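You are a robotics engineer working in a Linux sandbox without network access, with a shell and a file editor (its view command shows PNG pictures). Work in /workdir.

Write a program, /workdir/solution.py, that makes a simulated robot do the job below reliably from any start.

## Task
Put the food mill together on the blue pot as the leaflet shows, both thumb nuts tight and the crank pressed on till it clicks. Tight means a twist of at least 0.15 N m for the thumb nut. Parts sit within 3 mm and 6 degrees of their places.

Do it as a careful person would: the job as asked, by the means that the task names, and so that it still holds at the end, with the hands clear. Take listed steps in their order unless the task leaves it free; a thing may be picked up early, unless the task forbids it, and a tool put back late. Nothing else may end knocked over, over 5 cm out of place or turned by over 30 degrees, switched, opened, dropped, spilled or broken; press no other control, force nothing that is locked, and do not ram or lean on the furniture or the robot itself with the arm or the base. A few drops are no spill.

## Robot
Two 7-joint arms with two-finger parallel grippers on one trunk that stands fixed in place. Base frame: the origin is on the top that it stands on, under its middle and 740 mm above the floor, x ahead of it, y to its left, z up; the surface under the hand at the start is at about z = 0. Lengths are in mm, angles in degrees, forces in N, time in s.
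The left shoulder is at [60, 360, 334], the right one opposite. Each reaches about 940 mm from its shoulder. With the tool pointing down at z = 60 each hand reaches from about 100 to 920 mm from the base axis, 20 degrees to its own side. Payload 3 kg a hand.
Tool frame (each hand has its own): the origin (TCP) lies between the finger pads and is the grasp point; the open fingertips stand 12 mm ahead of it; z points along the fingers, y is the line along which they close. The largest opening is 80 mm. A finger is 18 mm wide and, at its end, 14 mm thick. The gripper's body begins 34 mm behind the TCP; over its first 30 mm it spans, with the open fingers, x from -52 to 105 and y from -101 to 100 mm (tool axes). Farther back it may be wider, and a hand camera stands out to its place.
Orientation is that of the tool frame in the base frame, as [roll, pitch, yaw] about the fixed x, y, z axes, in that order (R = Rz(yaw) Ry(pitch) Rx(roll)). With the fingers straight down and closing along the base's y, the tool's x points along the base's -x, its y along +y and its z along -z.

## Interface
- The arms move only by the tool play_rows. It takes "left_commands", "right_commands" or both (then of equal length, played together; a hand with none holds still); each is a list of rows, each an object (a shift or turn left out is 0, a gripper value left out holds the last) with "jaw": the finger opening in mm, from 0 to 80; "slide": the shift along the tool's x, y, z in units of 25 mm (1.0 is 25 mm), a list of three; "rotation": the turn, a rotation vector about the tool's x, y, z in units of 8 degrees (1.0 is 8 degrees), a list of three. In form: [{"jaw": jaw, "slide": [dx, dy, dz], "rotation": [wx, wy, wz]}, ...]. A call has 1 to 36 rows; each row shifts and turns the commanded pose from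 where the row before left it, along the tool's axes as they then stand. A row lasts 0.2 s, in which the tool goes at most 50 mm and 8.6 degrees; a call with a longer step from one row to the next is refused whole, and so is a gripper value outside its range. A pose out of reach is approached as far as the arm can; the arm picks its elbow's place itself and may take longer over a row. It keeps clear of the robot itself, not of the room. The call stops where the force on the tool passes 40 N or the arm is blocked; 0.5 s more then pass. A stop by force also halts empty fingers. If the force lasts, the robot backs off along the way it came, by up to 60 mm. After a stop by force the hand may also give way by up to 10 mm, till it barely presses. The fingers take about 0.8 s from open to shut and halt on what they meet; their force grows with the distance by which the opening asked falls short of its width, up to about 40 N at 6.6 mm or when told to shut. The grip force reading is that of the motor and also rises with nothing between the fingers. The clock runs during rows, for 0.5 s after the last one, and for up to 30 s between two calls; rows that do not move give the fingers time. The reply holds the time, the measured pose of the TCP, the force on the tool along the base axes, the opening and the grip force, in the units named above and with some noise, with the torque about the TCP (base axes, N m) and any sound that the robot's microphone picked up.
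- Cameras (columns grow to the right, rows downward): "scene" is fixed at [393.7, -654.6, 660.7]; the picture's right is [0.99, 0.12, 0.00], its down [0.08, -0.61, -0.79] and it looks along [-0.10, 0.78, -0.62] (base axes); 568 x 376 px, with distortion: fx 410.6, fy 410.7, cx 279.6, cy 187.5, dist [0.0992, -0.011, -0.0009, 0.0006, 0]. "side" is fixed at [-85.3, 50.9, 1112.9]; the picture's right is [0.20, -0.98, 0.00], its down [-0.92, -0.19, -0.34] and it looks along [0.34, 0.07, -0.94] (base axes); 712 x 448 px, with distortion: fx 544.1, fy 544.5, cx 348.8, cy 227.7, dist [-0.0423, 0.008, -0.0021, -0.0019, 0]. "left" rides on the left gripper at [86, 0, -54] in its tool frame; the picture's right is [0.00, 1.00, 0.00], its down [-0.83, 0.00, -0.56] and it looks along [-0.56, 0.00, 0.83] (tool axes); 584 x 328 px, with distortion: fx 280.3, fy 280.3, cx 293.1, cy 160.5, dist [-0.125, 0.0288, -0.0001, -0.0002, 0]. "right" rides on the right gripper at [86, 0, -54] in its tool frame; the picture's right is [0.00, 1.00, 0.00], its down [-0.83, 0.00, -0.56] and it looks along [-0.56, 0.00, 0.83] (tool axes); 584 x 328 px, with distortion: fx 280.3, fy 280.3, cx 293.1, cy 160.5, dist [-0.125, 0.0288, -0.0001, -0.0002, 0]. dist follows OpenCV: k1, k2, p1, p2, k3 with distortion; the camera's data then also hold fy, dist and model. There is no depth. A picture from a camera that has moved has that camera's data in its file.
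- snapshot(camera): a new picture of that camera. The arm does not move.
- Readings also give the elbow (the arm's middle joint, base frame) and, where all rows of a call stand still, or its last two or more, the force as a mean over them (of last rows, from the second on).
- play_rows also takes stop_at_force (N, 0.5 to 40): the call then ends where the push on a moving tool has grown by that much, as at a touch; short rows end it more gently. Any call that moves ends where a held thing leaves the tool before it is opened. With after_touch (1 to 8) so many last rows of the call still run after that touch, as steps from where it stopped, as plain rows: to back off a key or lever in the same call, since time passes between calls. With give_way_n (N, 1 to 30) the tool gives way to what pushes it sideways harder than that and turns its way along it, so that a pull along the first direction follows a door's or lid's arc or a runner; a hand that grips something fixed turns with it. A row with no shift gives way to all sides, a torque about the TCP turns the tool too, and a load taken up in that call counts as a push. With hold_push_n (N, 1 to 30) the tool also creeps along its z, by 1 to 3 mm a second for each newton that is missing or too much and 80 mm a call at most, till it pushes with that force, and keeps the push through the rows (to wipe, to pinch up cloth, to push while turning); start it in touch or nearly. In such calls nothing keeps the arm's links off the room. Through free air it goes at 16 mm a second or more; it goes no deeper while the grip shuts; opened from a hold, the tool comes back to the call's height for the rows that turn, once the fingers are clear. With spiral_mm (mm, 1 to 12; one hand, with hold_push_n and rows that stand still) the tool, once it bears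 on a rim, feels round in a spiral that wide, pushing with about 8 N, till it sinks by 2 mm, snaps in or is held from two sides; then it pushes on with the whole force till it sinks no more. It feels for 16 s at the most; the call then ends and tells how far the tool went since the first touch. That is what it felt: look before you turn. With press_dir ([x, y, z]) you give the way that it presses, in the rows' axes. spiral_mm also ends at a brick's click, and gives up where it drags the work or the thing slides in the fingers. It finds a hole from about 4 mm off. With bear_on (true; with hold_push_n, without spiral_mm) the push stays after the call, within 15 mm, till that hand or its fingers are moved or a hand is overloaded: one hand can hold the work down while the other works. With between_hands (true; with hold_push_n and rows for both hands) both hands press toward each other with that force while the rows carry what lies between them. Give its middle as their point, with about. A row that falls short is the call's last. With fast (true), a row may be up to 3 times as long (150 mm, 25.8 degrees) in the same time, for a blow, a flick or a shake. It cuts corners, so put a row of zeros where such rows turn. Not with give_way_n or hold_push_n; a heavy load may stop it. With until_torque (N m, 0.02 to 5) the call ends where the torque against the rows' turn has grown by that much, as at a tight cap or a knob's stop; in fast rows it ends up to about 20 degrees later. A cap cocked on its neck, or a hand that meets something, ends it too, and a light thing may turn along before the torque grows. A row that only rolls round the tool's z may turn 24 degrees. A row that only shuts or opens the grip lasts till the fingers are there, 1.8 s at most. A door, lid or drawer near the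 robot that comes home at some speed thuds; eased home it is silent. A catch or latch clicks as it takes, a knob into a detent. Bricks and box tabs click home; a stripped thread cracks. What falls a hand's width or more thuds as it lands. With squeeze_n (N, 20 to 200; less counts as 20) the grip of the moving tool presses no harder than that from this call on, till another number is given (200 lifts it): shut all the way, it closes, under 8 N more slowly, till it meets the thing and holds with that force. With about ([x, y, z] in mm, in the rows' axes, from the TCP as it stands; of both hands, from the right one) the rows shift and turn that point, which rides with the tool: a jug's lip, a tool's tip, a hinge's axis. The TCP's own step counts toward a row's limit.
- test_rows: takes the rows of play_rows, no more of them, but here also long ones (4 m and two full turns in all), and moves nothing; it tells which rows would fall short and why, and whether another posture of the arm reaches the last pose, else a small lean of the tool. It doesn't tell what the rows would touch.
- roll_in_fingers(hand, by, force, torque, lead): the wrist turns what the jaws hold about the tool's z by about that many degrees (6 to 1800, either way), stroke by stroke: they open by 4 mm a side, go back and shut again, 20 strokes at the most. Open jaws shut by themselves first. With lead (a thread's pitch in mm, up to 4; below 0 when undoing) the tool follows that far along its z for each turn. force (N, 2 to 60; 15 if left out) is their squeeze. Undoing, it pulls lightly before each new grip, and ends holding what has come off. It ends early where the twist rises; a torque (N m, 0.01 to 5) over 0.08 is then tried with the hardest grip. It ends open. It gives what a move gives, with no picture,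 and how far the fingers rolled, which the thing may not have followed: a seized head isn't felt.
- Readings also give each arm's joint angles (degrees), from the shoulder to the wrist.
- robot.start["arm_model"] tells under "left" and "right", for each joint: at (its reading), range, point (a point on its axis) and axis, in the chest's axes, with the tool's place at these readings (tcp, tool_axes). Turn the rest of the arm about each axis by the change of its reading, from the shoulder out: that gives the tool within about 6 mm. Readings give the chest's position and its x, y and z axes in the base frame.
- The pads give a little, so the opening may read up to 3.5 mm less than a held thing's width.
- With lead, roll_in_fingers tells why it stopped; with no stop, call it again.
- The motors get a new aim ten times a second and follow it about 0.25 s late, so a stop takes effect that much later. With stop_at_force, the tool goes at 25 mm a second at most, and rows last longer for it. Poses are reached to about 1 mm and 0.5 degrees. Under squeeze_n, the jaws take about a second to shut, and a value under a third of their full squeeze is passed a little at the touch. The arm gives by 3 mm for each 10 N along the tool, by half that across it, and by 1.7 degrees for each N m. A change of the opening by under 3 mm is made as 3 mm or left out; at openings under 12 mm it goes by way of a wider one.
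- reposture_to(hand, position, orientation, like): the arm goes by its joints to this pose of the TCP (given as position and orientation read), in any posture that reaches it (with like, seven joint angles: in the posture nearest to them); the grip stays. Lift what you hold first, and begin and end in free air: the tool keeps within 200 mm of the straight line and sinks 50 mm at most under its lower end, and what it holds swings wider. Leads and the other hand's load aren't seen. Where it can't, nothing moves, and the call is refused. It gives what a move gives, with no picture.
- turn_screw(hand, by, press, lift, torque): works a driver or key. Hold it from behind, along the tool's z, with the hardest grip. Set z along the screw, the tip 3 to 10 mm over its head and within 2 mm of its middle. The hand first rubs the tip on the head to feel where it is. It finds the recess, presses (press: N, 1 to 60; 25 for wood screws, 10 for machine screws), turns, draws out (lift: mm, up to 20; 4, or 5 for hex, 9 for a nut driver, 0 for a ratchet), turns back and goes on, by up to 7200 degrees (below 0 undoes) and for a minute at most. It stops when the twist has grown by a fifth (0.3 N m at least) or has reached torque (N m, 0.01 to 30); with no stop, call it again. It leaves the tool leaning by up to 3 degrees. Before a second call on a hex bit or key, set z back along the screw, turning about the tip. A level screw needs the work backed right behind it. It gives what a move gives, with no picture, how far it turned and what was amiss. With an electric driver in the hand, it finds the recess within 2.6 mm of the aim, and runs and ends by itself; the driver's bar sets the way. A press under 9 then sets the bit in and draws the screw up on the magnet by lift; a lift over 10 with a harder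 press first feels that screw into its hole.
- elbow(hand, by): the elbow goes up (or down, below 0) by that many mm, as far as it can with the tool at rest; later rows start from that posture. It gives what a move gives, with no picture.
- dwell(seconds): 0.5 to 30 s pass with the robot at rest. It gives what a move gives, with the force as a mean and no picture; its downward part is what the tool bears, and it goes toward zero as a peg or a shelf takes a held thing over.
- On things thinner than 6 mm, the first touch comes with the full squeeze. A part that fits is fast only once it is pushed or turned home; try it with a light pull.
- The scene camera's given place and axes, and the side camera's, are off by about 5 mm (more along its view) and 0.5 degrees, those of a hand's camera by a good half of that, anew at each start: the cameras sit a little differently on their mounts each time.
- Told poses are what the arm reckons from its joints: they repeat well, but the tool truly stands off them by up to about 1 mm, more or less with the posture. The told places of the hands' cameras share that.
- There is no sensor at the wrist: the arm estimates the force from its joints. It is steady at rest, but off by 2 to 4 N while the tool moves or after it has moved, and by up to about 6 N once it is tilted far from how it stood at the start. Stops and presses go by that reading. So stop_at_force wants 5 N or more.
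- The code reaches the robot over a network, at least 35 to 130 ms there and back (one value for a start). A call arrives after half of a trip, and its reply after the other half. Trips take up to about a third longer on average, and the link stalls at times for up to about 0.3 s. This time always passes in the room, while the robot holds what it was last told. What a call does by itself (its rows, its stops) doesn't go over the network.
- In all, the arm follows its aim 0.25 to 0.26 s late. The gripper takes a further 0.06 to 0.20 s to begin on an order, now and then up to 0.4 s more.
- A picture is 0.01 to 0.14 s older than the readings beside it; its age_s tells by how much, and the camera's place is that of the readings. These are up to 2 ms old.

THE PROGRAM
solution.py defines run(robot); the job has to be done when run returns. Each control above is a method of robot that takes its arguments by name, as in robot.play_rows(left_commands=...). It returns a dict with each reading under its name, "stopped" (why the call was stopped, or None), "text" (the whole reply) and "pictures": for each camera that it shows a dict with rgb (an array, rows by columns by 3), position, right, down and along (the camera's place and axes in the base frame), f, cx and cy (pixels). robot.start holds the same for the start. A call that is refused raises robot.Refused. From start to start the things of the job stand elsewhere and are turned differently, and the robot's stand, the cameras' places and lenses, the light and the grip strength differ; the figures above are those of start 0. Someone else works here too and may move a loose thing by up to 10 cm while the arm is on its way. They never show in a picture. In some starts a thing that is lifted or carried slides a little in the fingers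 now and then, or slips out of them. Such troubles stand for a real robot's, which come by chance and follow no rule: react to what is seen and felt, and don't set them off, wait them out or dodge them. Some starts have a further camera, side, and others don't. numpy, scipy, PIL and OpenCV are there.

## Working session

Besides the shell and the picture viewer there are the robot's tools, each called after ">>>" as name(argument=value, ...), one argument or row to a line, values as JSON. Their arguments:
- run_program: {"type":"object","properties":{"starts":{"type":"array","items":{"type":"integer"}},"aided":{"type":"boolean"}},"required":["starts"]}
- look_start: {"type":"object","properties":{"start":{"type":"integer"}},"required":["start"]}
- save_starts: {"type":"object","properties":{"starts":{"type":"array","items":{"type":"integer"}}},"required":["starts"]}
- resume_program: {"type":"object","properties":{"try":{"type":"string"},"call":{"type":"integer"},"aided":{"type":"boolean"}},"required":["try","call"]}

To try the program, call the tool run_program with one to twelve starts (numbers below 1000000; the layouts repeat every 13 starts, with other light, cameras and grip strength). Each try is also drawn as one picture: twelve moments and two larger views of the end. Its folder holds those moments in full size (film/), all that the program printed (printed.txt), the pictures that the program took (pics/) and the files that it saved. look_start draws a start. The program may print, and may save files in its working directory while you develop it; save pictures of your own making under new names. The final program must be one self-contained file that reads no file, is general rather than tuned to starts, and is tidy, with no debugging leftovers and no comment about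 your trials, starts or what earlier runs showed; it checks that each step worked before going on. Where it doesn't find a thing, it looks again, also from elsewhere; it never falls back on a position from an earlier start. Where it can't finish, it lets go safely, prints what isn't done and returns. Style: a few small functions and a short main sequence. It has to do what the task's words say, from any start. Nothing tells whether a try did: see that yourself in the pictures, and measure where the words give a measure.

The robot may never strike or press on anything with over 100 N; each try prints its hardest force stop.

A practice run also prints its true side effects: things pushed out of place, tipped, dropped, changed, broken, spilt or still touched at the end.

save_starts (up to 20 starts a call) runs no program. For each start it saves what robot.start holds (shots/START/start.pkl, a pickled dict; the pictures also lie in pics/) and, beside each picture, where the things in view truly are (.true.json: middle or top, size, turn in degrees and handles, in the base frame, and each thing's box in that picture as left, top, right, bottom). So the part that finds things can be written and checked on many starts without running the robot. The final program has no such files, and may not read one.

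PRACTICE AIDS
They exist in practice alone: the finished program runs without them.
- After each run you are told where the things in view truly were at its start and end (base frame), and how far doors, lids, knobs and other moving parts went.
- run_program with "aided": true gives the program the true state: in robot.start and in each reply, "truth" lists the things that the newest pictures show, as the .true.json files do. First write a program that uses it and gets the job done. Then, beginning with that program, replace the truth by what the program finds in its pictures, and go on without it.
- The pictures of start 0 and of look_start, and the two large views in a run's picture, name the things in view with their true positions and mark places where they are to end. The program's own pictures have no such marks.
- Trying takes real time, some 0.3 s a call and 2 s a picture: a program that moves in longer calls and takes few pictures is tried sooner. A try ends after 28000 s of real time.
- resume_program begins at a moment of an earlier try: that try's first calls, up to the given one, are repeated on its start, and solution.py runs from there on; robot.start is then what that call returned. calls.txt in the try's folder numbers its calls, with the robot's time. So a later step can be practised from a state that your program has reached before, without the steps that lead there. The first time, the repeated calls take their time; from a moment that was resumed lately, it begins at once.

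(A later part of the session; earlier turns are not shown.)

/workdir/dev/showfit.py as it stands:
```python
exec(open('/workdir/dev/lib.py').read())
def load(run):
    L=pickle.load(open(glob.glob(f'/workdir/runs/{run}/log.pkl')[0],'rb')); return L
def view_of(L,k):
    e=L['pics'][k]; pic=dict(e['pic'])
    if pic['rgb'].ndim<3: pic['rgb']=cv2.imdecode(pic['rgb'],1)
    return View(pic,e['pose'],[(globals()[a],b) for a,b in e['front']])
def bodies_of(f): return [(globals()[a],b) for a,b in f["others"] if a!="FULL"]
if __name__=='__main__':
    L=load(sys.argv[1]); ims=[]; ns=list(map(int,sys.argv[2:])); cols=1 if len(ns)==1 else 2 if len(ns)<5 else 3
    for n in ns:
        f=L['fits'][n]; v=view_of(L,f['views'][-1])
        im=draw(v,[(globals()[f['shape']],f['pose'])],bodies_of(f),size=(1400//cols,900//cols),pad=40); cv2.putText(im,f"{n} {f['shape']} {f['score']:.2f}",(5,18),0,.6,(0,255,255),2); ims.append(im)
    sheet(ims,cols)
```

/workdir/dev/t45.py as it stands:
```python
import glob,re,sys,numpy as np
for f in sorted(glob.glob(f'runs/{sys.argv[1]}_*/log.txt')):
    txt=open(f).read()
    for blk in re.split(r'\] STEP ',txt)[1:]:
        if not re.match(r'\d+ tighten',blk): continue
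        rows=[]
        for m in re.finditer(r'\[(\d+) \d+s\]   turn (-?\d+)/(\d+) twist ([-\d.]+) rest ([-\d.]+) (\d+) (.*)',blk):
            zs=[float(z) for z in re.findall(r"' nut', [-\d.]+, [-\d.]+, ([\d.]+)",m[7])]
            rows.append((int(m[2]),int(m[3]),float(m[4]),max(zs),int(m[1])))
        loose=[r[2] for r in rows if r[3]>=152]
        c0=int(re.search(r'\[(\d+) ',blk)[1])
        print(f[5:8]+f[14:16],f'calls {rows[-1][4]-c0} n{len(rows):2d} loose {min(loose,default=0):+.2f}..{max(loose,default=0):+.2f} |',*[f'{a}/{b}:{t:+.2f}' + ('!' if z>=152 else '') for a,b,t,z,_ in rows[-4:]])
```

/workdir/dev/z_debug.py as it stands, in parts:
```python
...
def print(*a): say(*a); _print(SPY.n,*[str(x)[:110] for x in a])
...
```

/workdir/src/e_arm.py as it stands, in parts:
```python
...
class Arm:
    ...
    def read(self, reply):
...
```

```bash
cd /workdir; for s in 76 77 81; do sed -n '/plan thumb/,/upset thumb nut 0/p' runs/048_start$s/log.txt | head -12 | cut -c1-170; echo; done; grep -h -B4 "isn't where" runs/048_start{76,77,80,81,82,83}/log.txt | cut -c1-170 | tail -75
```

```text
[55 78s] plan thumb nut shift 24.1 right (r779 z17 s-54 l-30) -> (r533 z15 s-73 l60) +8.6
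[55 78s] plan thumb nut shift None
[55 78s] plan thumb nut shift None
[55 78s] plan thumb nut shift 37.5 left (r467 z17 s-98 l53) -> (r705 z16 s-147 l-35) +12.0
[60 119s]   REST thumb nut pic 18 believed 0 -> 0 true 0 [520.0, 270.0, 8.0]
[60 119s]     fit#2 NUT 0.68 d [ 1.1 -1.1  0.2] [0.1 0.  0.3] at [520.2 269.4   0.2] tilt 0.1
[64 124s]     fit#3 NUT 0.24 d [ 3.2 -1.7  0.6] [-0.1  0.5 -0. ] at [523.4 267.7   0.6] tilt 0.5
[64 124s] upset: the thumb nut isn't where it was
[64 124s] upset thumb nut 0
[70 138s] plan thumb nut shift None
[70 138s] plan thumb nut shift 23.8 right (r163 z17 s1 l53) -> (r509 z16 s98 l-35) +12.0
[70 138s] plan thumb nut shift 23.4 left (r573 z17 s104 l53) -> (r682 z16 s-28 l-35) +12.0

[55 80s] plan thumb nut shift None
[55 80s] plan thumb nut shift None
[55 80s] plan thumb nut shift None
[55 80s] plan thumb nut shift None
[55 80s] plan thumb nut shift 5.8 left (r449 z14 s53 l0) -> (r456 z14 s59 l0) +0.5
[60 120s]   REST thumb nut pic 18 believed 0 -> 0 true 0 [475.0, 186.0, 8.0]
[60 120s]     fit#2 NUT 0.61 d [-0.7 -0.8 -0.2] [0.1 0.1 0.1] at [473.6 186.6  -0.2] tilt 0.1
[64 125s]     fit#3 NUT 0.00 d [0. 0. 0.] [-0.  0. -0.] at [473.6 186.6   0. ] tilt 0.0
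[64 125s] upset: the thumb nut isn't where it was
[64 125s] upset thumb nut 0
[69 137s] plan thumb nut shift None
[69 137s] plan thumb nut shift None

[55 81s] plan thumb nut shift None
[55 81s] plan thumb nut shift None
[55 81s] plan thumb nut shift 26.1 right (r625 z17 s105 l-30) -> (r361 z15 s110 l60) +8.6
[55 81s] plan thumb nut shift 27.3 left (r204 z17 s-34 l53) -> (r450 z16 s-48 l-35) +12.0
[60 123s]   REST thumb nut pic 18 believed 0 -> 0 true 0 [224.0, 243.0, 8.0]
[60 123s]     fit#2 NUT 0.72 d [ 0.7 -0.1 -0.3] [ 0. -0.  0.] at [223.9 243.1  -0.3] tilt 0.0
[64 128s]     fit#3 NUT 0.03 d [-1.7  0.6  0.8] [0. 0. 0.] at [222.2 243.7   0.8] tilt 0.0
[64 128s] upset: the thumb nut isn't where it was
[64 128s] upset thumb nut 0
[69 140s] plan thumb nut shift 35.3 right (r562 z17 s100 l52) -> (r582 z16 s106 l-35) +12.0
[69 140s] plan thumb nut shift 28.9 left (r371 z17 s-51 l-30) -> (r373 z15 s-6 l60) +8.6
[69 140s] plan thumb nut shift 27.6 left (r374 z17 s-151 l-30) -> (r373 z15 s-23 l59) +9.7

[576 1289s]   REST thumb nut pic 86 believed 90 -> 90 true 0 [558.0, -155.0, 8.0]
[576 1289s]     fit#149 NUT 0.09 d [-4.2 -0.8  0.2] [ 0.  -0.   0.1] at [ 575.8 -160.8   12.9] tilt 90.0
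[576 1289s] Setback: the thumb nut isn't where it was
--
[55 80s] plan thumb nut shift 5.8 left (r449 z14 s53 l0) -> (r456 z14 s59 l0) +0.5
[60 120s]   REST thumb nut pic 18 believed 0 -> 0 true 0 [475.0, 186.0, 8.0]
[60 120s]     fit#2 NUT 0.61 d [-0.7 -0.8 -0.2] [0.1 0.1 0.1] at [473.6 186.6  -0.2] tilt 0.1
[64 125s]     fit#3 NUT 0.00 d [0. 0. 0.] [-0.  0. -0.] at [473.6 186.6   0. ] tilt 0.0
[64 125s] upset: the thumb nut isn't where it was
--
[614 1412s]   feel False left [0.6 1.3 0.4] F [-2.1, -0.9, -2.0]
[620 1426s] plan thumb nut seat 10.7 right (r445 z17 s-4 l52) -> (r677 z169 s47 l-38) +0.0
[625 1438s]   REST thumb nut pic 94 believed 90 -> 90 true 46 [328.0, -57.0, 11.0]
[625 1438s]     fit#161 NUT 0.08 d [-0.8 -0.   1.3] [ 0.2 -0.2  0.9] at [339.2 -40.   14. ] tilt 89.7
[625 1438s] Setback: the thumb nut isn't where it was
--
[672 1509s] plan thumb nut seat 3.9 right (r405 z16 s-73 l15) -> (r680 z166 s-84 l15) +0.0
[677 1549s]   REST thumb nut pic 111 believed 0 -> 0 true 46 [328.0, -57.0, 11.0]
[677 1549s]     fit#164 NUT 0.49 d [-0.2 -1.1 -0.5] [-0.1 -0.  -0. ] at [328.5 -58.4  -0.5] tilt 0.1
[681 1554s]     fit#165 NUT 0.37 d [-2.9  1.1 -0.5] [0.  0.1 0. ] at [325.6 -57.3  -0.5] tilt 0.1
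[681 1554s] Setback: the thumb nut isn't where it was
--
[99 234s] plan thumb nut shift 34.6 left (r672 z19 s50 l-30) -> (r736 z13 s72 l59) +11.6
[104 274s]   REST thumb nut pic 24 believed 0 -> 0 true 0 [400.0, -220.0, 8.0]
[104 274s]     fit#14 NUT 0.73 d [-0.1 -1.4 -0.3] [-0.1  0.1  0. ] at [ 399.9 -221.4   -0.3] tilt 0.1
[106 278s]     fit#15 NUT 0.06 d [ 0.4 -0.3 -0.1] [-0. -0. -0.] at [ 400.3 -221.7   -0.1] tilt 0.0
[106 278s] upset: the thumb nut isn't where it was
--
[1005 2068s]   stop: play_rows stopped in row 25 (right hand): the force on the tool changed by as much as was asked; the
[1005 2068s]   feel True left [-1.  -0.1 -3.8] F [1.1, -0.5, 1.4]
[1011 2082s] plan crank seat 1.3 left (r471 z18 s-88 l0) -> (r543 z180 s-154 l0) +0.0
[1016 2100s]     fit#223 CRANK 0.13 d [-5.8 -4.7  0.1] [0.1 0.  0.2] at [514.2 255.3   0.1] tilt 0.1
[1016 2100s] Setback: the crank isn't where it was
--
[55 81s] plan thumb nut shift 27.3 left (r204 z17 s-34 l53) -> (r450 z16 s-48 l-35) +12.0
[60 123s]   REST thumb nut pic 18 believed 0 -> 0 true 0 [224.0, 243.0, 8.0]
[60 123s]     fit#2 NUT 0.72 d [ 0.7 -0.1 -0.3] [ 0. -0.  0.] at [223.9 243.1  -0.3] tilt 0.0
[64 128s]     fit#3 NUT 0.03 d [-1.7  0.6  0.8] [0. 0. 0.] at [222.2 243.7   0.8] tilt 0.0
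[64 128s] upset: the thumb nut isn't where it was
--
[423 961s] plan thumb nut seat 15.5 left (r541 z17 s58 l45) -> (r537 z153 s-128 l-45) +0.0
[423 961s] plan thumb nut shift 14.7 left (r550 z17 s-123 l-30) -> (r571 z22 s-96 l60) +1.5
[428 975s]   REST thumb nut pic 110 believed 90 -> 90 true 93 [348.0, -99.0, 22.0]
[428 975s]     fit#125 NUT 0.17 d [-1.3 -2.3 10.6] [ 0.  -2.5 -1.1] at [ 338.7 -102.3   23.3] tilt 87.5
[428 975s] Setback: the thumb nut isn't where it was
--
[716 1593s]   feel False left [-0.  -0.1 -1.3] F [4.6, 0.0, -1.6]
[722 1608s] plan thumb nut seat 10.4 left (r383 z17 s67 l52) -> (r717 z168 s46 l-38) +0.0
[727 1618s]   REST thumb nut pic 139 believed 90 -> 90 true 180 [362.0, 168.0, 8.0]
[727 1618s]     fit#158 NUT -0.00 d [0. 0. 0.] [0. 0. 0.] at [400.  200.   12.7] tilt 90.0
[727 1618s] Setback: the thumb nut isn't where it was
--
[797 1773s] plan thumb nut shift None
[797 1773s] plan thumb nut shift None
[802 1812s]   REST thumb nut pic 159 believed 90 -> 90 true 0 [389.0, 196.0, 8.0]
[802 1812s]     fit#167 NUT 0.11 d [-8.  -2.2 -0.4] [-0.   0.   1.6] at [392.  197.8  12.3] tilt 90.0
[802 1812s] Setback: the thumb nut isn't where it was
--
[316 785s] plan thumb nut seat None
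[316 785s] plan thumb nut shift 19.1 left (r709 z17 s-102 l-30) -> (r394 z22 s-119 l60) +1.5
[322 803s]   REST thumb nut pic 76 believed 90 -> 90 true 0 [626.0, -54.0, 8.0]
[322 803s]     fit#121 NUT 0.34 d [-1.6  0.1  9.9] [ 2.2 -1.1  1.7] at [638.4 -39.9  22.6] tilt 87.6
[322 803s] Setback: the thumb nut isn't where it was
--
[643 1528s] plan thumb nut seat 16.0 right (r493 z17 s-32 l45) -> (r760 z168 s-40 l-45) +0.0
[643 1528s] plan thumb nut shift 17.3 left (r624 z17 s-133 l-30) -> (r395 z22 s-104 l60) +1.5
[648 1547s]   REST thumb nut pic 105 believed 90 -> 90 true 90 [429.0, -73.0, 12.0]
[648 1547s]     fit#150 NUT 0.09 d [-0.7 -2.5  4.6] [ 0.2 -0.7 -0.1] at [ 459.3 -102.5   17.3] tilt 89.3
[648 1547s] Setback: the thumb nut isn't where it was
--
[288 679s] plan spacer seat 1.8 right (r688 z14 s81 l0) -> (r518 z133 s81 l0) +0.0
[293 700s]   REST spacer pic 69 believed 0 -> 0 true 178 [460.0, 200.0, 11.0]
[293 700s]     fit#91 SPACER 0.69 d [1.7 2.5 1. ] [-0.1 -0.1  0.3] at [461.7 202.5   1. ] tilt 0.1
[295 704s]     fit#92 SPACER 0.00 d [0. 0. 0.] [0. 0. 0.] at [461.7 202.5   0. ] tilt 0.0
[295 704s] Setback: the spacer isn't where it was
```

```bash
cd /workdir && grep -h REST runs/048_start*/log.txt | awk '{print $4,$5,$6,$7,$8,$9,$10,$11,$12,$13,$14,$15,$16,$17}' | sed 's/pic [0-9]* //' | cut -d'[' -f1 | sort | uniq -c; python dev/t45.py 048
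```

```text
      9 spacer believed 0 -> 0 true 0 
      1 spacer believed 0 -> 0 true 178 
      3 spacer believed 0 -> 0 true 180 
      2 spacer believed 90 -> 90 true 0 
      7 spacer believed 90 -> 90 true 90 
     35 thumb nut believed 0 -> 0 true 0 
      3 thumb nut believed 0 -> 0 true 46 
      5 thumb nut believed 0 -> 180 true 180 
      3 thumb nut believed 0 -> 90 true 90 
      8 thumb nut believed 180 -> 180 true 180 
      1 thumb nut believed 180 -> 180 true 87 
      1 thumb nut believed 180 -> 180 true 93 
      1 thumb nut believed 90 -> 0 true 0 
      3 thumb nut believed 90 -> 90 true 0 
      1 thumb nut believed 90 -> 90 true 180 
      1 thumb nut believed 90 -> 90 true 46 
      7 thumb nut believed 90 -> 90 true 90 
      1 thumb nut believed 90 -> 90 true 93 
04876 calls 196 n13 loose -0.04..+0.02 | 30/48:-0.01! 20/48:-0.02! 19/48:+0.01! 38/48:+0.30
04876 calls 182 n 5 loose -0.02..-0.01 | 25/48:-0.01! 23/48:-0.02! 35/48:+0.18 10/48:+0.29Traceback (most recent call last):
  File "/workdir/dev/t45.py", line 9, in <module>
    rows.append((int(m[2]),int(m[3]),float(m[4]),max(zs),int(m[1])))
                                                 ~~~^^^^
ValueError: max() iterable argument is empty
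```

```bash
cd /workdir && export OMP_NUM_THREADS=1 OPENBLAS_NUM_THREADS=1 && python - <<'EOF'
exec(open('/workdir/dev/showfit.py').read().split("if __name__")[0])
for run,ns in (('048_start76',(2,3)),('048_start77',(2,3)),('048_start81',(2,3)),('048_start80',(14,15,223)),('048_start83',(91,92))):
    L=load(run)
    for n in ns:
        f=L['fits'][n]; print(run,n,f['shape'],round(f['score'],2),f['pose'][:3,3],[(x['centre'],x['tilt']) for x in L['pics'][f['views'][-1]]['truth'] if x['name'][:5] in({'NUT':'thumb','SPACER':'space','CRANK':'mill '}[f['shape']],) and (f['shape']!='CRANK' or 'crank' in x['name'])])
L=load('048_start77')
print([(e['call'],x['centre'],x['tilt']) for e in L['pics'] for x in e['truth'] if x['name']=='spacer sleeve'][-8:])
EOF
grep -h "REST spacer" runs/048_start*/log.txt | cut -c1-120; sed -n '/^\[681 /,/^\[790 /p' runs/048_start77/log.txt | grep -v search | cut -c1-220 | head -50
```

```text
048_start76 2 NUT 0.68 [520.18 269.39   0.18] [([520.0, 270.0, 8.0], 0), ([117.0, -212.0, 8.0], 0)]
048_start76 3 NUT 0.24 [523.4  267.69   0.63] [([471.0, 312.0, 8.0], 0), ([117.0, -212.0, 8.0], 0)]
048_start77 2 NUT 0.61 [473.57 186.56  -0.17] [([475.0, 186.0, 8.0], 0), ([353.0, 58.0, 8.0], 0)]
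048_start77 3 NUT 0.0 [473.57 186.56   0.  ] [([395.0, 157.0, 8.0], 0), ([353.0, 58.0, 8.0], 0)]
048_start81 2 NUT 0.72 [223.9  243.11  -0.31] [([224.0, 243.0, 8.0], 0), ([348.0, 124.0, 8.0], 0)]
048_start81 3 NUT 0.03 [222.19 243.72   0.79] [([256.0, 166.0, 8.0], 0), ([348.0, 124.0, 8.0], 0)]
048_start80 14 NUT 0.73 [ 399.92 -221.39   -0.33] [([400.0, -220.0, 8.0], 0), ([464.0, 211.0, 12.0], 90)]
048_start80 15 NUT 0.06 [ 400.31 -221.71   -0.14] [([321.0, -181.0, 8.0], 0), ([464.0, 211.0, 12.0], 90)]
048_start80 223 CRANK 0.13 [514.24 255.34   0.11] [([484.0, 289.0, 10.0], 91)]
048_start83 91 SPACER 0.69 [461.72 202.49   0.96] [([460.0, 200.0, 11.0], 178)]
048_start83 92 SPACER 0.0 [461.72 202.49   0.  ] [([414.0, 179.0, 8.0], 180)]
[(1105, [267.0, 187.0, 126.0], 180), (1108, [267.0, 187.0, 126.0], 180), (1114, [267.0, 187.0, 126.0], 180), (1116, [267.0, 187.0, 126.0], 180), (1121, [267.0, 187.0, 126.0], 180), (1124, [266.0, 187.0, 126.0], 179), (1133, [266.0, 187.0, 126.0], 179), (1138, [266.0, 187.0, 126.0], 179)]
[228 532s]   REST spacer pic 59 believed 0 -> 0 true 0 [474.0, 132.0, 8.0]
[95 234s]   REST spacer pic 23 believed 0 -> 0 true 0 [338.0, 302.0, 8.0]
[265 637s]   REST spacer pic 65 believed 90 -> 90 true 0 [338.0, 302.0, 8.0]
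[286 686s]   REST spacer pic 68 believed 90 -> 90 true 0 [338.0, 302.0, 8.0]
[308 752s]   REST spacer pic 71 believed 0 -> 0 true 0 [338.0, 302.0, 8.0]
[257 616s]   REST spacer pic 63 believed 0 -> 0 true 0 [350.0, 93.0, 8.0]
[103 274s]   REST spacer pic 24 believed 0 -> 0 true 0 [299.0, -46.0, 8.0]
[253 620s]   REST spacer pic 63 believed 90 -> 90 true 90 [527.0, -99.0, 9.0]
[263 653s]   REST spacer pic 64 believed 90 -> 90 true 90 [527.0, -99.0, 9.0]
[284 699s]   REST spacer pic 67 believed 90 -> 90 true 90 [631.0, -101.0, 9.0]
[303 757s]   REST spacer pic 70 believed 0 -> 0 true 180 [580.0, -100.0, 8.0]
[115 305s]   REST spacer pic 26 believed 0 -> 0 true 0 [691.0, 326.0, 8.0]
[262 611s]   REST spacer pic 65 believed 90 -> 90 true 90 [634.0, 450.0, 9.0]
[284 662s]   REST spacer pic 68 believed 90 -> 90 true 90 [465.0, -289.0, 9.0]
[305 718s]   REST spacer pic 71 believed 0 -> 0 true 180 [460.0, -279.0, 8.0]
[289 662s]   REST spacer pic 77 believed 0 -> 0 true 0 [357.0, -109.0, 8.0]
[226 560s]   REST spacer pic 60 believed 0 -> 0 true 0 [631.0, -86.0, 8.0]
[105 266s]   REST spacer pic 24 believed 0 -> 0 true 0 [444.0, 208.0, 8.0]
[252 593s]   REST spacer pic 63 believed 90 -> 90 true 90 [470.0, 203.0, 9.0]
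[273 640s]   REST spacer pic 66 believed 90 -> 90 true 90 [470.0, 200.0, 9.0]
[293 700s]   REST spacer pic 69 believed 0 -> 0 true 178 [460.0, 200.0, 11.0]
[347 815s]   REST spacer pic 87 believed 0 -> 0 true 180 [414.0, 179.0, 8.0]
[681 1554s]     fit#165 NUT 0.37 d [-2.9  1.1 -0.5] [0.  0.1 0. ] at [325.6 -57.3  -0.5] tilt 0.1
[681 1554s] Setback: the thumb nut isn't where it was
[728 1625s]     fit#166 BARRED_BOWL 0.74 d [ 0.1 -0.5 -0.9] [ 0.3  0.  -0. ] at [267.9 189.3  59.1] tilt 0.3
[728 1625s]     fit#167 POT 0.72 d [-0.4  0.  -0.7] [ 0.3  0.2 -0.5] at [265.6 187.8  -0.7] tilt 0.3
[728 1625s] plan thumb nut seat 4.1 right (r404 z14 s27 l0) -> (r680 z163 s16 l0) +0.0
[733 1664s]   REST thumb nut pic 129 believed 0 -> 0 true 46 [328.0, -57.0, 11.0]
[733 1664s]     fit#168 NUT 0.59 d [-0.6 -3.4  0.5] [ 0.2 -0.1 -0. ] at [327.6 -61.3   0.5] tilt 0.2
[737 1670s]     fit#169 NUT 0.46 d [0.9 4.  1.4] [ 0.1  0.  -0.3] at [328.6 -57.3   1.4] tilt 0.1
[737 1670s]     fit#170 NUT 0.48 d [-0.9 -4.3  1.6] [ 0.2 -0.1  0.3] at [327.7 -61.6   1.6] tilt 0.2
[738 1673s]   feel False left [ 0.  -0.3  0.8] F [0.0, -0.7, 1.4]
[739 1675s]   shut 25.2
[744 1683s]     fit#171 NUT* 0.29 d [0.1 2.3 1.1] [-0.8  0.1  0. ] at [270.6 289.5 196.2] tilt 0.7
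[744 1683s]     fit#172 NUT* 0.38 d [-0.   3.8  2.8] [ 8.5 -0.4  8. ] at [270.5 290.9 197.9] tilt 8.6
[744 1683s]     fit#173 NUT* 0.62 d [ 0.2 10.3  4. ] [45.3 -1.2  1.9] at [270.7 297.4 199.2] tilt 45.4
[744 1683s]     fit#174 BARRED_BOWL 0.82 d [-0.1 -1.1  0.1] [-0.5  0.2 -0.2] at [267.8 188.2  60.1] tilt 0.5
[745 1686s] Setback: the right arm fell short
[745 1686s] plan thumb nut shift 7.5 right (r681 z190 s16 l26) -> (r382 z14 s15 l45) +2.3
[748 1693s]     fit#175 NUT* 0.63 d [ 0.2  0.3 -0.2] [ 1.2 -0.3  0.2] at [340.4 -99.5  51.7] tilt 1.3
[748 1693s]     fit#176 NUT* 0.65 d [ 0.1  0.4 -0.3] [1.6 0.2 1. ] at [340.4 -99.4  51.6] tilt 1.6
[748 1693s]     fit#177 NUT* 0.65 d [ 0.1  0.4 -0.3] [1.6 0.2 0.7] at [340.4 -99.4  51.5] tilt 1.7
[749 1699s]   feel False left [-0.6  0.6  0. ] F [-0.8, 0.1, 0.2]
[797 1768s]     fit#178 BARRED_BOWL 0.75 d [ 0.3 -0.6 -0.3] [ 0.3  0.1 -0. ] at [267.8 189.2  59.7] tilt 0.3
[797 1768s]     fit#179 POT 0.71 d [-0.1 -1.  -0.3] [ 0.4  0.  -0.3] at [265.5 188.1  -0.3] tilt 0.4
[797 1768s] plan thumb nut seat 4.3 right (r384 z16 s-13 l15) -> (r680 z166 s-74 l15) +0.0
[802 1808s]   REST thumb nut pic 149 believed 0 -> 0 true 0 [340.0, -100.0, 8.0]
[802 1808s]     fit#180 NUT 0.65 d [-0.4 -0.8  0.3] [ 0.1  0.  -0. ] at [339.8 -99.9   0.3] tilt 0.1
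[806 1814s]     fit#181 NUT 0.58 d [-0.5 -0.2  0.8] [ 0.1 -0.   0.2] at [ 339.3 -100.1    0.8] tilt 0.1
[806 1814s]     fit#182 NUT 0.63 d [0.4 0.2 0.2] [ 0.2 -0.   0.1] at [339.7 -99.9   0.2] tilt 0.2
[807 1817s]   feel False left [0.9 0.  1.2] F [0.5, 0.6, 1.0]
[808 1818s]   shut 25.2
[813 1827s]     fit#183 NUT* 0.55 d [ 0.  -0.1 -0.3] [-0.1  0.4 -0.1] at [271.5 286.2 194. ] tilt 0.4
[813 1827s]     fit#184 NUT* 0.55 d [ 0.2 -0.1 -0.4] [-0.2  0.2 -0.4] at [271.7 286.2 193.8] tilt 0.3
[813 1827s]     fit#185 NUT* 0.58 d [ 0.2 -0.3 -0.4] [-0.6  0.2 -2.4] at [271.7 286.  193.8] tilt 0.7
[813 1827s]     fit#186 BARRED_BOWL 0.84 d [ 0.5 -0.6 -0. ] [0.2 0.  0. ] at [268.3 188.6  60. ] tilt 0.2
[814 1830s]   feel False left [ 0.1 -0.4 -1.1] F [0.5, -0.2, 0.9]
[815 1830s]     fit#187 NUT* 0.57 d [ 0.  -0.1 -0.3] [-0.1  0.5 -0.1] at [271.  286.7 163.4] tilt 0.2
[815 1830s]     fit#188 NUT* 0.59 d [ 0.2 -0.1 -0.4] [-0.2  0.3 -0.8] at [271.1 286.6 163.2] tilt 0.4
[815 1830s]     fit#189 NUT* 0.60 d [ 0.2 -0.2 -0.4] [-0.2 -0.1 -4.1] at [271.2 286.5 163.2] tilt 0.7
[815 1830s]     fit#190 BARRED_BOWL 0.83 d [-0.4 -0.4  0.1] [-0.   0.1 -0.3] at [267.9 188.2  60.1] tilt 0.1
[819 1835s]   stop: play_rows stopped in row 6 (right hand): the force on the tool changed by as much as was asked; the 
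[819 1835s]   feel True left [ 1.   0.2 -1.6] F [-0.8, -0.8, 0.8]
[820 1835s]     fit#191 NUT* 0.57 d [-0.1 -0.1 -0.3] [-0.1  0.8 -0.1] at [270.3 286.1 149.2] tilt 0.4
[820 1835s]     fit#192 NUT* 0.58 d [-0.1 -0.1 -0.3] [-0.1  1.  -0.6] at [270.2 286.  149.2] tilt 0.5
[820 1835s]     fit#193 NUT* 0.60 d [ 0.2 -0.2 -0.6] [-0.4  0.6 -7. ] at [270.5 286.  148.9] tilt 0.2
[820 1835s]     fit#194 BARRED_BOWL 0.80 d [-0.1 -0.1  0. ] [-0.   0.1  0.1] at [267.8 188.2  60. ] tilt 0.1
[823 1839s]     fit#195 BARRED_BOWL 0.83 d [0.2 0.3 0.1] [0.2 0.  0. ] at [268.  188.5  60.1] tilt 0.2
[823 1839s]     fit#196 NUT 0.68 d [-0.6  0.1 -0. ] [0. 0. 0.] at [270.4 286.3 149.3] tilt 0.0
[823 1839s]     fit#197 NUT 0.69 d [-0.3  0.2 -0.6] [-0.   0.1 -0. ] at [270.7 286.3 148.7] tilt 0.1
[823 1839s] STEP 10 tighten thumb nut [('bowl', 267.0, 188.0, 108.0, 88.0), (' pot', 266.0, 187.0, 45.0, -90.0)]
[833 1863s]     fit#198 BARRED_BOWL 0.83 d [-0.6  0.1  0.1] [-0.1  0.3 -0.1] at [267.4 188.5  60.1] tilt 0.4
```

```bash
cd /workdir && grep -E "STEP" runs/048_start82/log.txt | cut -c1-200; sed -n '/STEP 12/,$p' runs/048_start78/log.txt | grep -v "search" | cut -c1-170 | head -90
```

```text
[94 239s] STEP 1 make_room [('bowl', 871.0, 103.0, 48.0, -164.0), (' pot', 543.0, 151.0, 45.0, 105.0)]
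[136 298s] STEP 2 mount bowl [('bowl', 871.0, 103.0, 48.0, -164.0), (' pot', 543.0, 151.0, 45.0, 105.0)]
[156 371s] STEP 3 mount sieve disc [('bowl', 543.0, 150.0, 108.0, 106.0), (' pot', 543.0, 151.0, 45.0, 105.0)]
[187 445s] STEP 4 mount paddle [('bowl', 543.0, 150.0, 108.0, 106.0), (' pot', 543.0, 151.0, 45.0, 105.0)]
[216 512s] STEP 5 mount spacer [('bowl', 543.0, 150.0, 108.0, 106.0), (' pot', 543.0, 151.0, 45.0, 105.0)]
[246 593s] STEP 6 mount cross bar [('bowl', 543.0, 150.0, 108.0, 106.0), (' pot', 543.0, 151.0, 45.0, 105.0)]
[277 657s] STEP 7 mount thumb nut [('bowl', 543.0, 150.0, 108.0, 106.0), (' pot', 543.0, 151.0, 45.0, 105.0)]
[395 946s] STEP 8 tighten thumb nut [('bowl', 543.0, 149.0, 108.0, 106.0), (' pot', 543.0, 151.0, 45.0, 105.0)]
[607 1381s] STEP 9 mount thumb nut [('bowl', 546.0, 151.0, 108.0, 103.0), (' pot', 543.0, 151.0, 45.0, 105.0)]
[770 1825s] STEP 10 tighten thumb nut [('bowl', 545.0, 152.0, 108.0, 103.0), (' pot', 543.0, 151.0, 45.0, 105.0)]
[1031 2319s] STEP 11 centre_bowl 0 [('bowl', 545.0, 151.0, 108.0, 102.0), (' pot', 546.0, 151.0, 45.0, 109.0)]
[1061 2371s] STEP 12 mount crank [('bowl', 546.0, 151.0, 108.0, 105.0), (' pot', 546.0, 151.0, 45.0, 109.0)]
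[1139 2545s] STEP 13 press_crank [('bowl', 546.0, 151.0, 108.0, 105.0), (' pot', 546.0, 151.0, 45.0, 109.0)]
[1160 2585s] STEP 14 centre_bowl 2 [('bowl', 546.0, 151.0, 108.0, 105.0), (' pot', 546.0, 151.0, 45.0, 109.0)]
[1165 2596s] STEP 15 clear_hands [('bowl', 546.0, 151.0, 108.0, 105.0), (' pot', 546.0, 151.0, 45.0, 109.0)]
[892 1970s] STEP 12 mount crank [('bowl', 184.0, 148.0, 108.0, 83.0), (' pot', 184.0, 148.0, 45.0, -97.0)]
[897 1983s] plan crank seat None
[897 1983s] plan crank shift 10.3 left (r395 z19 s-163 l-31) -> (r619 z31 s-123 l60) +0.0
[902 1995s]     fit#212 CRANK 0.71 d [-0.4  0.8 -0.6] [-0.1 -0.3 -0. ] at [129.2 -18.7   9. ] tilt 90.8
[906 1998s]     fit#213 CRANK 0.73 d [-0.7  0.4 -1.2] [-0.7 -0.1  0.7] at [128.5 -18.3   8.5] tilt 90.4
[906 1998s]     fit#214 CRANK 0.74 d [ 0.4 -0.1 -1.1] [-0.9 -0.3 -0.4] at [128.9 -18.5   8.5] tilt 90.0
[907 2002s]   feel False left [ 0.7  0.2 -0.1] F [2.2, -1.6, 0.4]
[908 2003s]   shut 20.4
[913 2011s]     fit#215 CRANK* 0.75 d [-0.7 -0.2 -0.4] [-0.3  0.3 -0. ] at [ 398.3 -220.7   48.8] tilt 0.6
[913 2011s]     fit#216 CRANK* 0.75 d [-0.7 -0.4 -0.6] [-0.6  0.2 -0. ] at [ 398.3 -220.8   48.6] tilt 0.6
[913 2011s]     fit#217 CRANK* 0.76 d [-0.7 -0.4 -0.7] [-0.7  0.1 -0.1] at [ 398.3 -220.9   48.5] tilt 0.6
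[914 2018s]   feel False left [ 1.1  0.3 -0.4] F [2.6, -0.9, 2.8]
[920 2031s] plan crank seat 5.5 right (r368 z18 s28 l15) -> (r524 z179 s-33 l15) +0.0
[925 2050s]     fit#218 CRANK 0.70 d [-1.5  0.2 -1.5] [-0.5  0.5  0.2] at [ 398.5 -219.8   -1.5] tilt 0.7
[928 2053s]     fit#219 CRANK 0.72 d [-0.1 -0.3 -0. ] [-0.1 -0.   0. ] at [ 398.4 -220.    -0. ] tilt 0.1
[928 2053s]     fit#220 CRANK 0.70 d [ 0.1  0.1 -0.9] [-0.5  0.3  0.1] at [ 398.5 -219.9   -0.9] tilt 0.6
[929 2056s]   feel False left [-0.7 -1.   0. ] F [0.1, 2.6, 1.6]
[930 2058s]   shut 17.0
[934 2065s]     fit#221 CRANK* 0.58 d [2.4 2.4 1.3] [ 1.3 -0.8  0.4] at [186.5 150.3 196.6] tilt 1.6
[934 2065s]     fit#222 CRANK* 0.65 d [2.6 2.8 0.6] [1.2 0.7 6.1] at [186.7 150.7 195.9] tilt 1.4
[934 2065s]     fit#223 CRANK* 0.69 d [2.9 2.9 0.2] [0.7 0.4 8.8] at [187.  150.8 195.6] tilt 0.8
[934 2065s]     fit#224 BARRED_BOWL 0.74 d [ 0.6  0.1 -0.1] [-0.2 -0.5 -0.6] at [184.9 148.4  59.9] tilt 0.5
[934 2065s]     fit#225 PADDLE 0.67 d [-0.3 -0.2 -0.1] [ 0.  -0.1 -0.2] at [183.9 147.3  66.9] tilt 0.1
[935 2068s]   feel False left [0.4 0.5 0.8] F [1.0, 0.0, 0.7]
[936 2068s]     fit#226 CRANK* 0.68 d [ 0.1 -0.2  0.1] [-0.1 -0.6 -1. ] at [183.4 146.7 178.2] tilt 0.3
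[936 2068s]     fit#227 CRANK* 0.70 d [ 0.  -0.3  0.2] [-0.6 -0.6 -1.8] at [183.4 146.6 178.3] tilt 0.6
[936 2068s]     fit#228 CRANK* 0.67 d [ 0.  -0.4  0.3] [-0.9 -0.9 -1.9] at [183.3 146.5 178.4] tilt 1.0
[936 2068s]     fit#229 BARRED_BOWL 0.73 d [-0.1 -0.3 -0.2] [-0.2 -0.7  0.2] at [184.8 148.1  59.8] tilt 0.7
[936 2068s]     fit#230 PADDLE 0.67 d [-0.   0.  -0.1] [ 0.  -0.  -0.1] at [183.8 147.1  66.9] tilt 0.0
[938 2071s]   feel False left [-0.2 -0.3 -1.5] F [-0.9, 0.4, 1.9]
[939 2071s]     fit#231 CRANK* 0.63 d [-0.1  0.  -0.1] [-0.5  0.5  1.2] at [183.9 147.6 160.5] tilt 1.1
[939 2071s]     fit#232 CRANK* 0.64 d [ 0.1  0.1 -0.2] [-0.2  0.2  2. ] at [184.  147.7 160.5] tilt 0.8
[939 2071s]     fit#233 CRANK* 0.65 d [-0.1 -0.3  0.3] [-0.8 -0.5  2.1] at [183.8 147.3 160.9] tilt 0.3
[939 2071s]     fit#234 BARRED_BOWL 0.73 d [ 0.   0.4 -0.1] [-0.  -0.6 -0.2] at [184.8 148.5  59.9] tilt 0.6
[939 2071s]     fit#235 PADDLE 0.68 d [ 0.1 -0.  -0.1] [0.  0.  0.3] at [183.9 147.4  66.9] tilt 0.0
[942 2075s]     fit#236 BARRED_BOWL 0.76 d [-0.  -0.2 -0. ] [-0.2 -0.6  0. ] at [184.7 148.4  60. ] tilt 0.6
[942 2075s]     fit#237 CRANK 0.44 d [1.3 2.7 0.1] [-0.2  0.1  6.4] at [185.1 150.2 161.1] tilt 0.2
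[942 2075s]     fit#238 CRANK 0.63 d [0.5 1.7 1.9] [ -2.1  -0.3 -16.5] at [184.3 149.2 162.9] tilt 2.1
[942 2075s] Setback: the crank doesn't sit on its seat
[1073 2327s]     fit#239 BARRED_BOWL 0.68 d [ 0.6 -0.2 -0.6] [ 0.1 -0.2 -0.1] at [183.8 147.7  59.4] tilt 0.2
[1073 2327s]     fit#240 POT 0.58 d [ 1.3 -0.7  0.2] [-0.1 -0.3 -0. ] at [183.3 147.    0.2] tilt 0.3
[1078 2366s]     fit#241 BARRED_BOWL 0.78 d [ 1.   0.5 -0.2] [ 0.1 -0.7 -0. ] at [184.8 148.2  59.8] tilt 0.7
[1078 2366s]     fit#242 CRANK 0.55 d [ 1.1  2.9 -0. ] [ -0.2   0.1 -15.8] at [184.8 149.7 160.8] tilt 0.2
[1078 2366s]     fit#243 CRANK 0.62 d [1.  2.5 1.6] [ -3.6   0.5 -16.8] at [184.7 149.3 162.3] tilt 3.6
[1078 2366s] STEP 13 press_crank [('bowl', 184.0, 148.0, 108.0, 83.0), (' pot', 184.0, 148.0, 45.0, -97.0)]
[1087 2389s]     fit#244 BARRED_BOWL 0.80 d [ 0.3 -0.3 -0.1] [-0.1 -0.8  0.1] at [185.1 147.9  59.9] tilt 0.8
[1088 2391s]   shut 0.0
[1092 2398s]   stop: play_rows stopped in row 13 (right hand): the force on the tool changed by as much as was asked; the
[1092 2398s]   feel True left [ -0.8  -0.3 -16.6] F [1.7, 1.6, 1.8]
[1097 2406s]   stop: play_rows stopped in row 19 (right hand): the force on the tool changed by as much as was asked; the
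[1097 2406s]   heard snap
[1097 2406s]   feel True left [ -3.9  -1.  -22.1] F [-0.3, -0.5, 1.6]
[1099 2407s]     fit#245 BARRED_BOWL 0.80 d [-0.1  0.1 -0.1] [-0.1 -1.  -0.1] at [185.  148.   59.9] tilt 1.0
[1099 2407s] STEP 14 centre_bowl 2 [('bowl', 184.0, 148.0, 108.0, 83.0), (' pot', 184.0, 148.0, 45.0, -97.0)]
[1104 2418s] plan bowl seat 0.9 right (r490 z126 s-20 l-1) -> (r490 z126 s-20 l-1) +0.0
[1109 2430s]     fit#246 BARRED_BOWL 0.71 d [-0.6  0.5  0.1] [ 0.1 -0.2 -0.2] at [184.4 148.5  60.1] tilt 0.2
[1113 2433s]     fit#247 BARRED_BOWL 0.63 d [ 0.2 -0.2  0. ] [ 0.1 -0.4  0.3] at [184.6 148.3  60. ] tilt 0.4
[1113 2433s]     fit#248 BARRED_BOWL 0.66 d [-0.1  0.1 -0. ] [ 0.1 -0.3 -0.1] at [184.5 148.4  60. ] tilt 0.3
[1113 2433s]     fit#249 BARRED_BOWL 0.66 d [-0. -0. -0.] [ 0.1 -0.3  0. ] at [184.5 148.4  60. ] tilt 0.3
[1113 2433s]     fit#250 POT 0.81 d [1.  1.6 0.1] [ 0.2 -0.1 -0.3] at [184.3 148.6   0.1] tilt 0.2
[1113 2433s] STEP 15 clear_hands [('bowl', 184.0, 148.0, 108.0, 83.0), (' pot', 184.0, 148.0, 45.0, -97.0)]
[1118 2446s] The mill is together.
[1118 2446s] END real 4461 cpu 714
```

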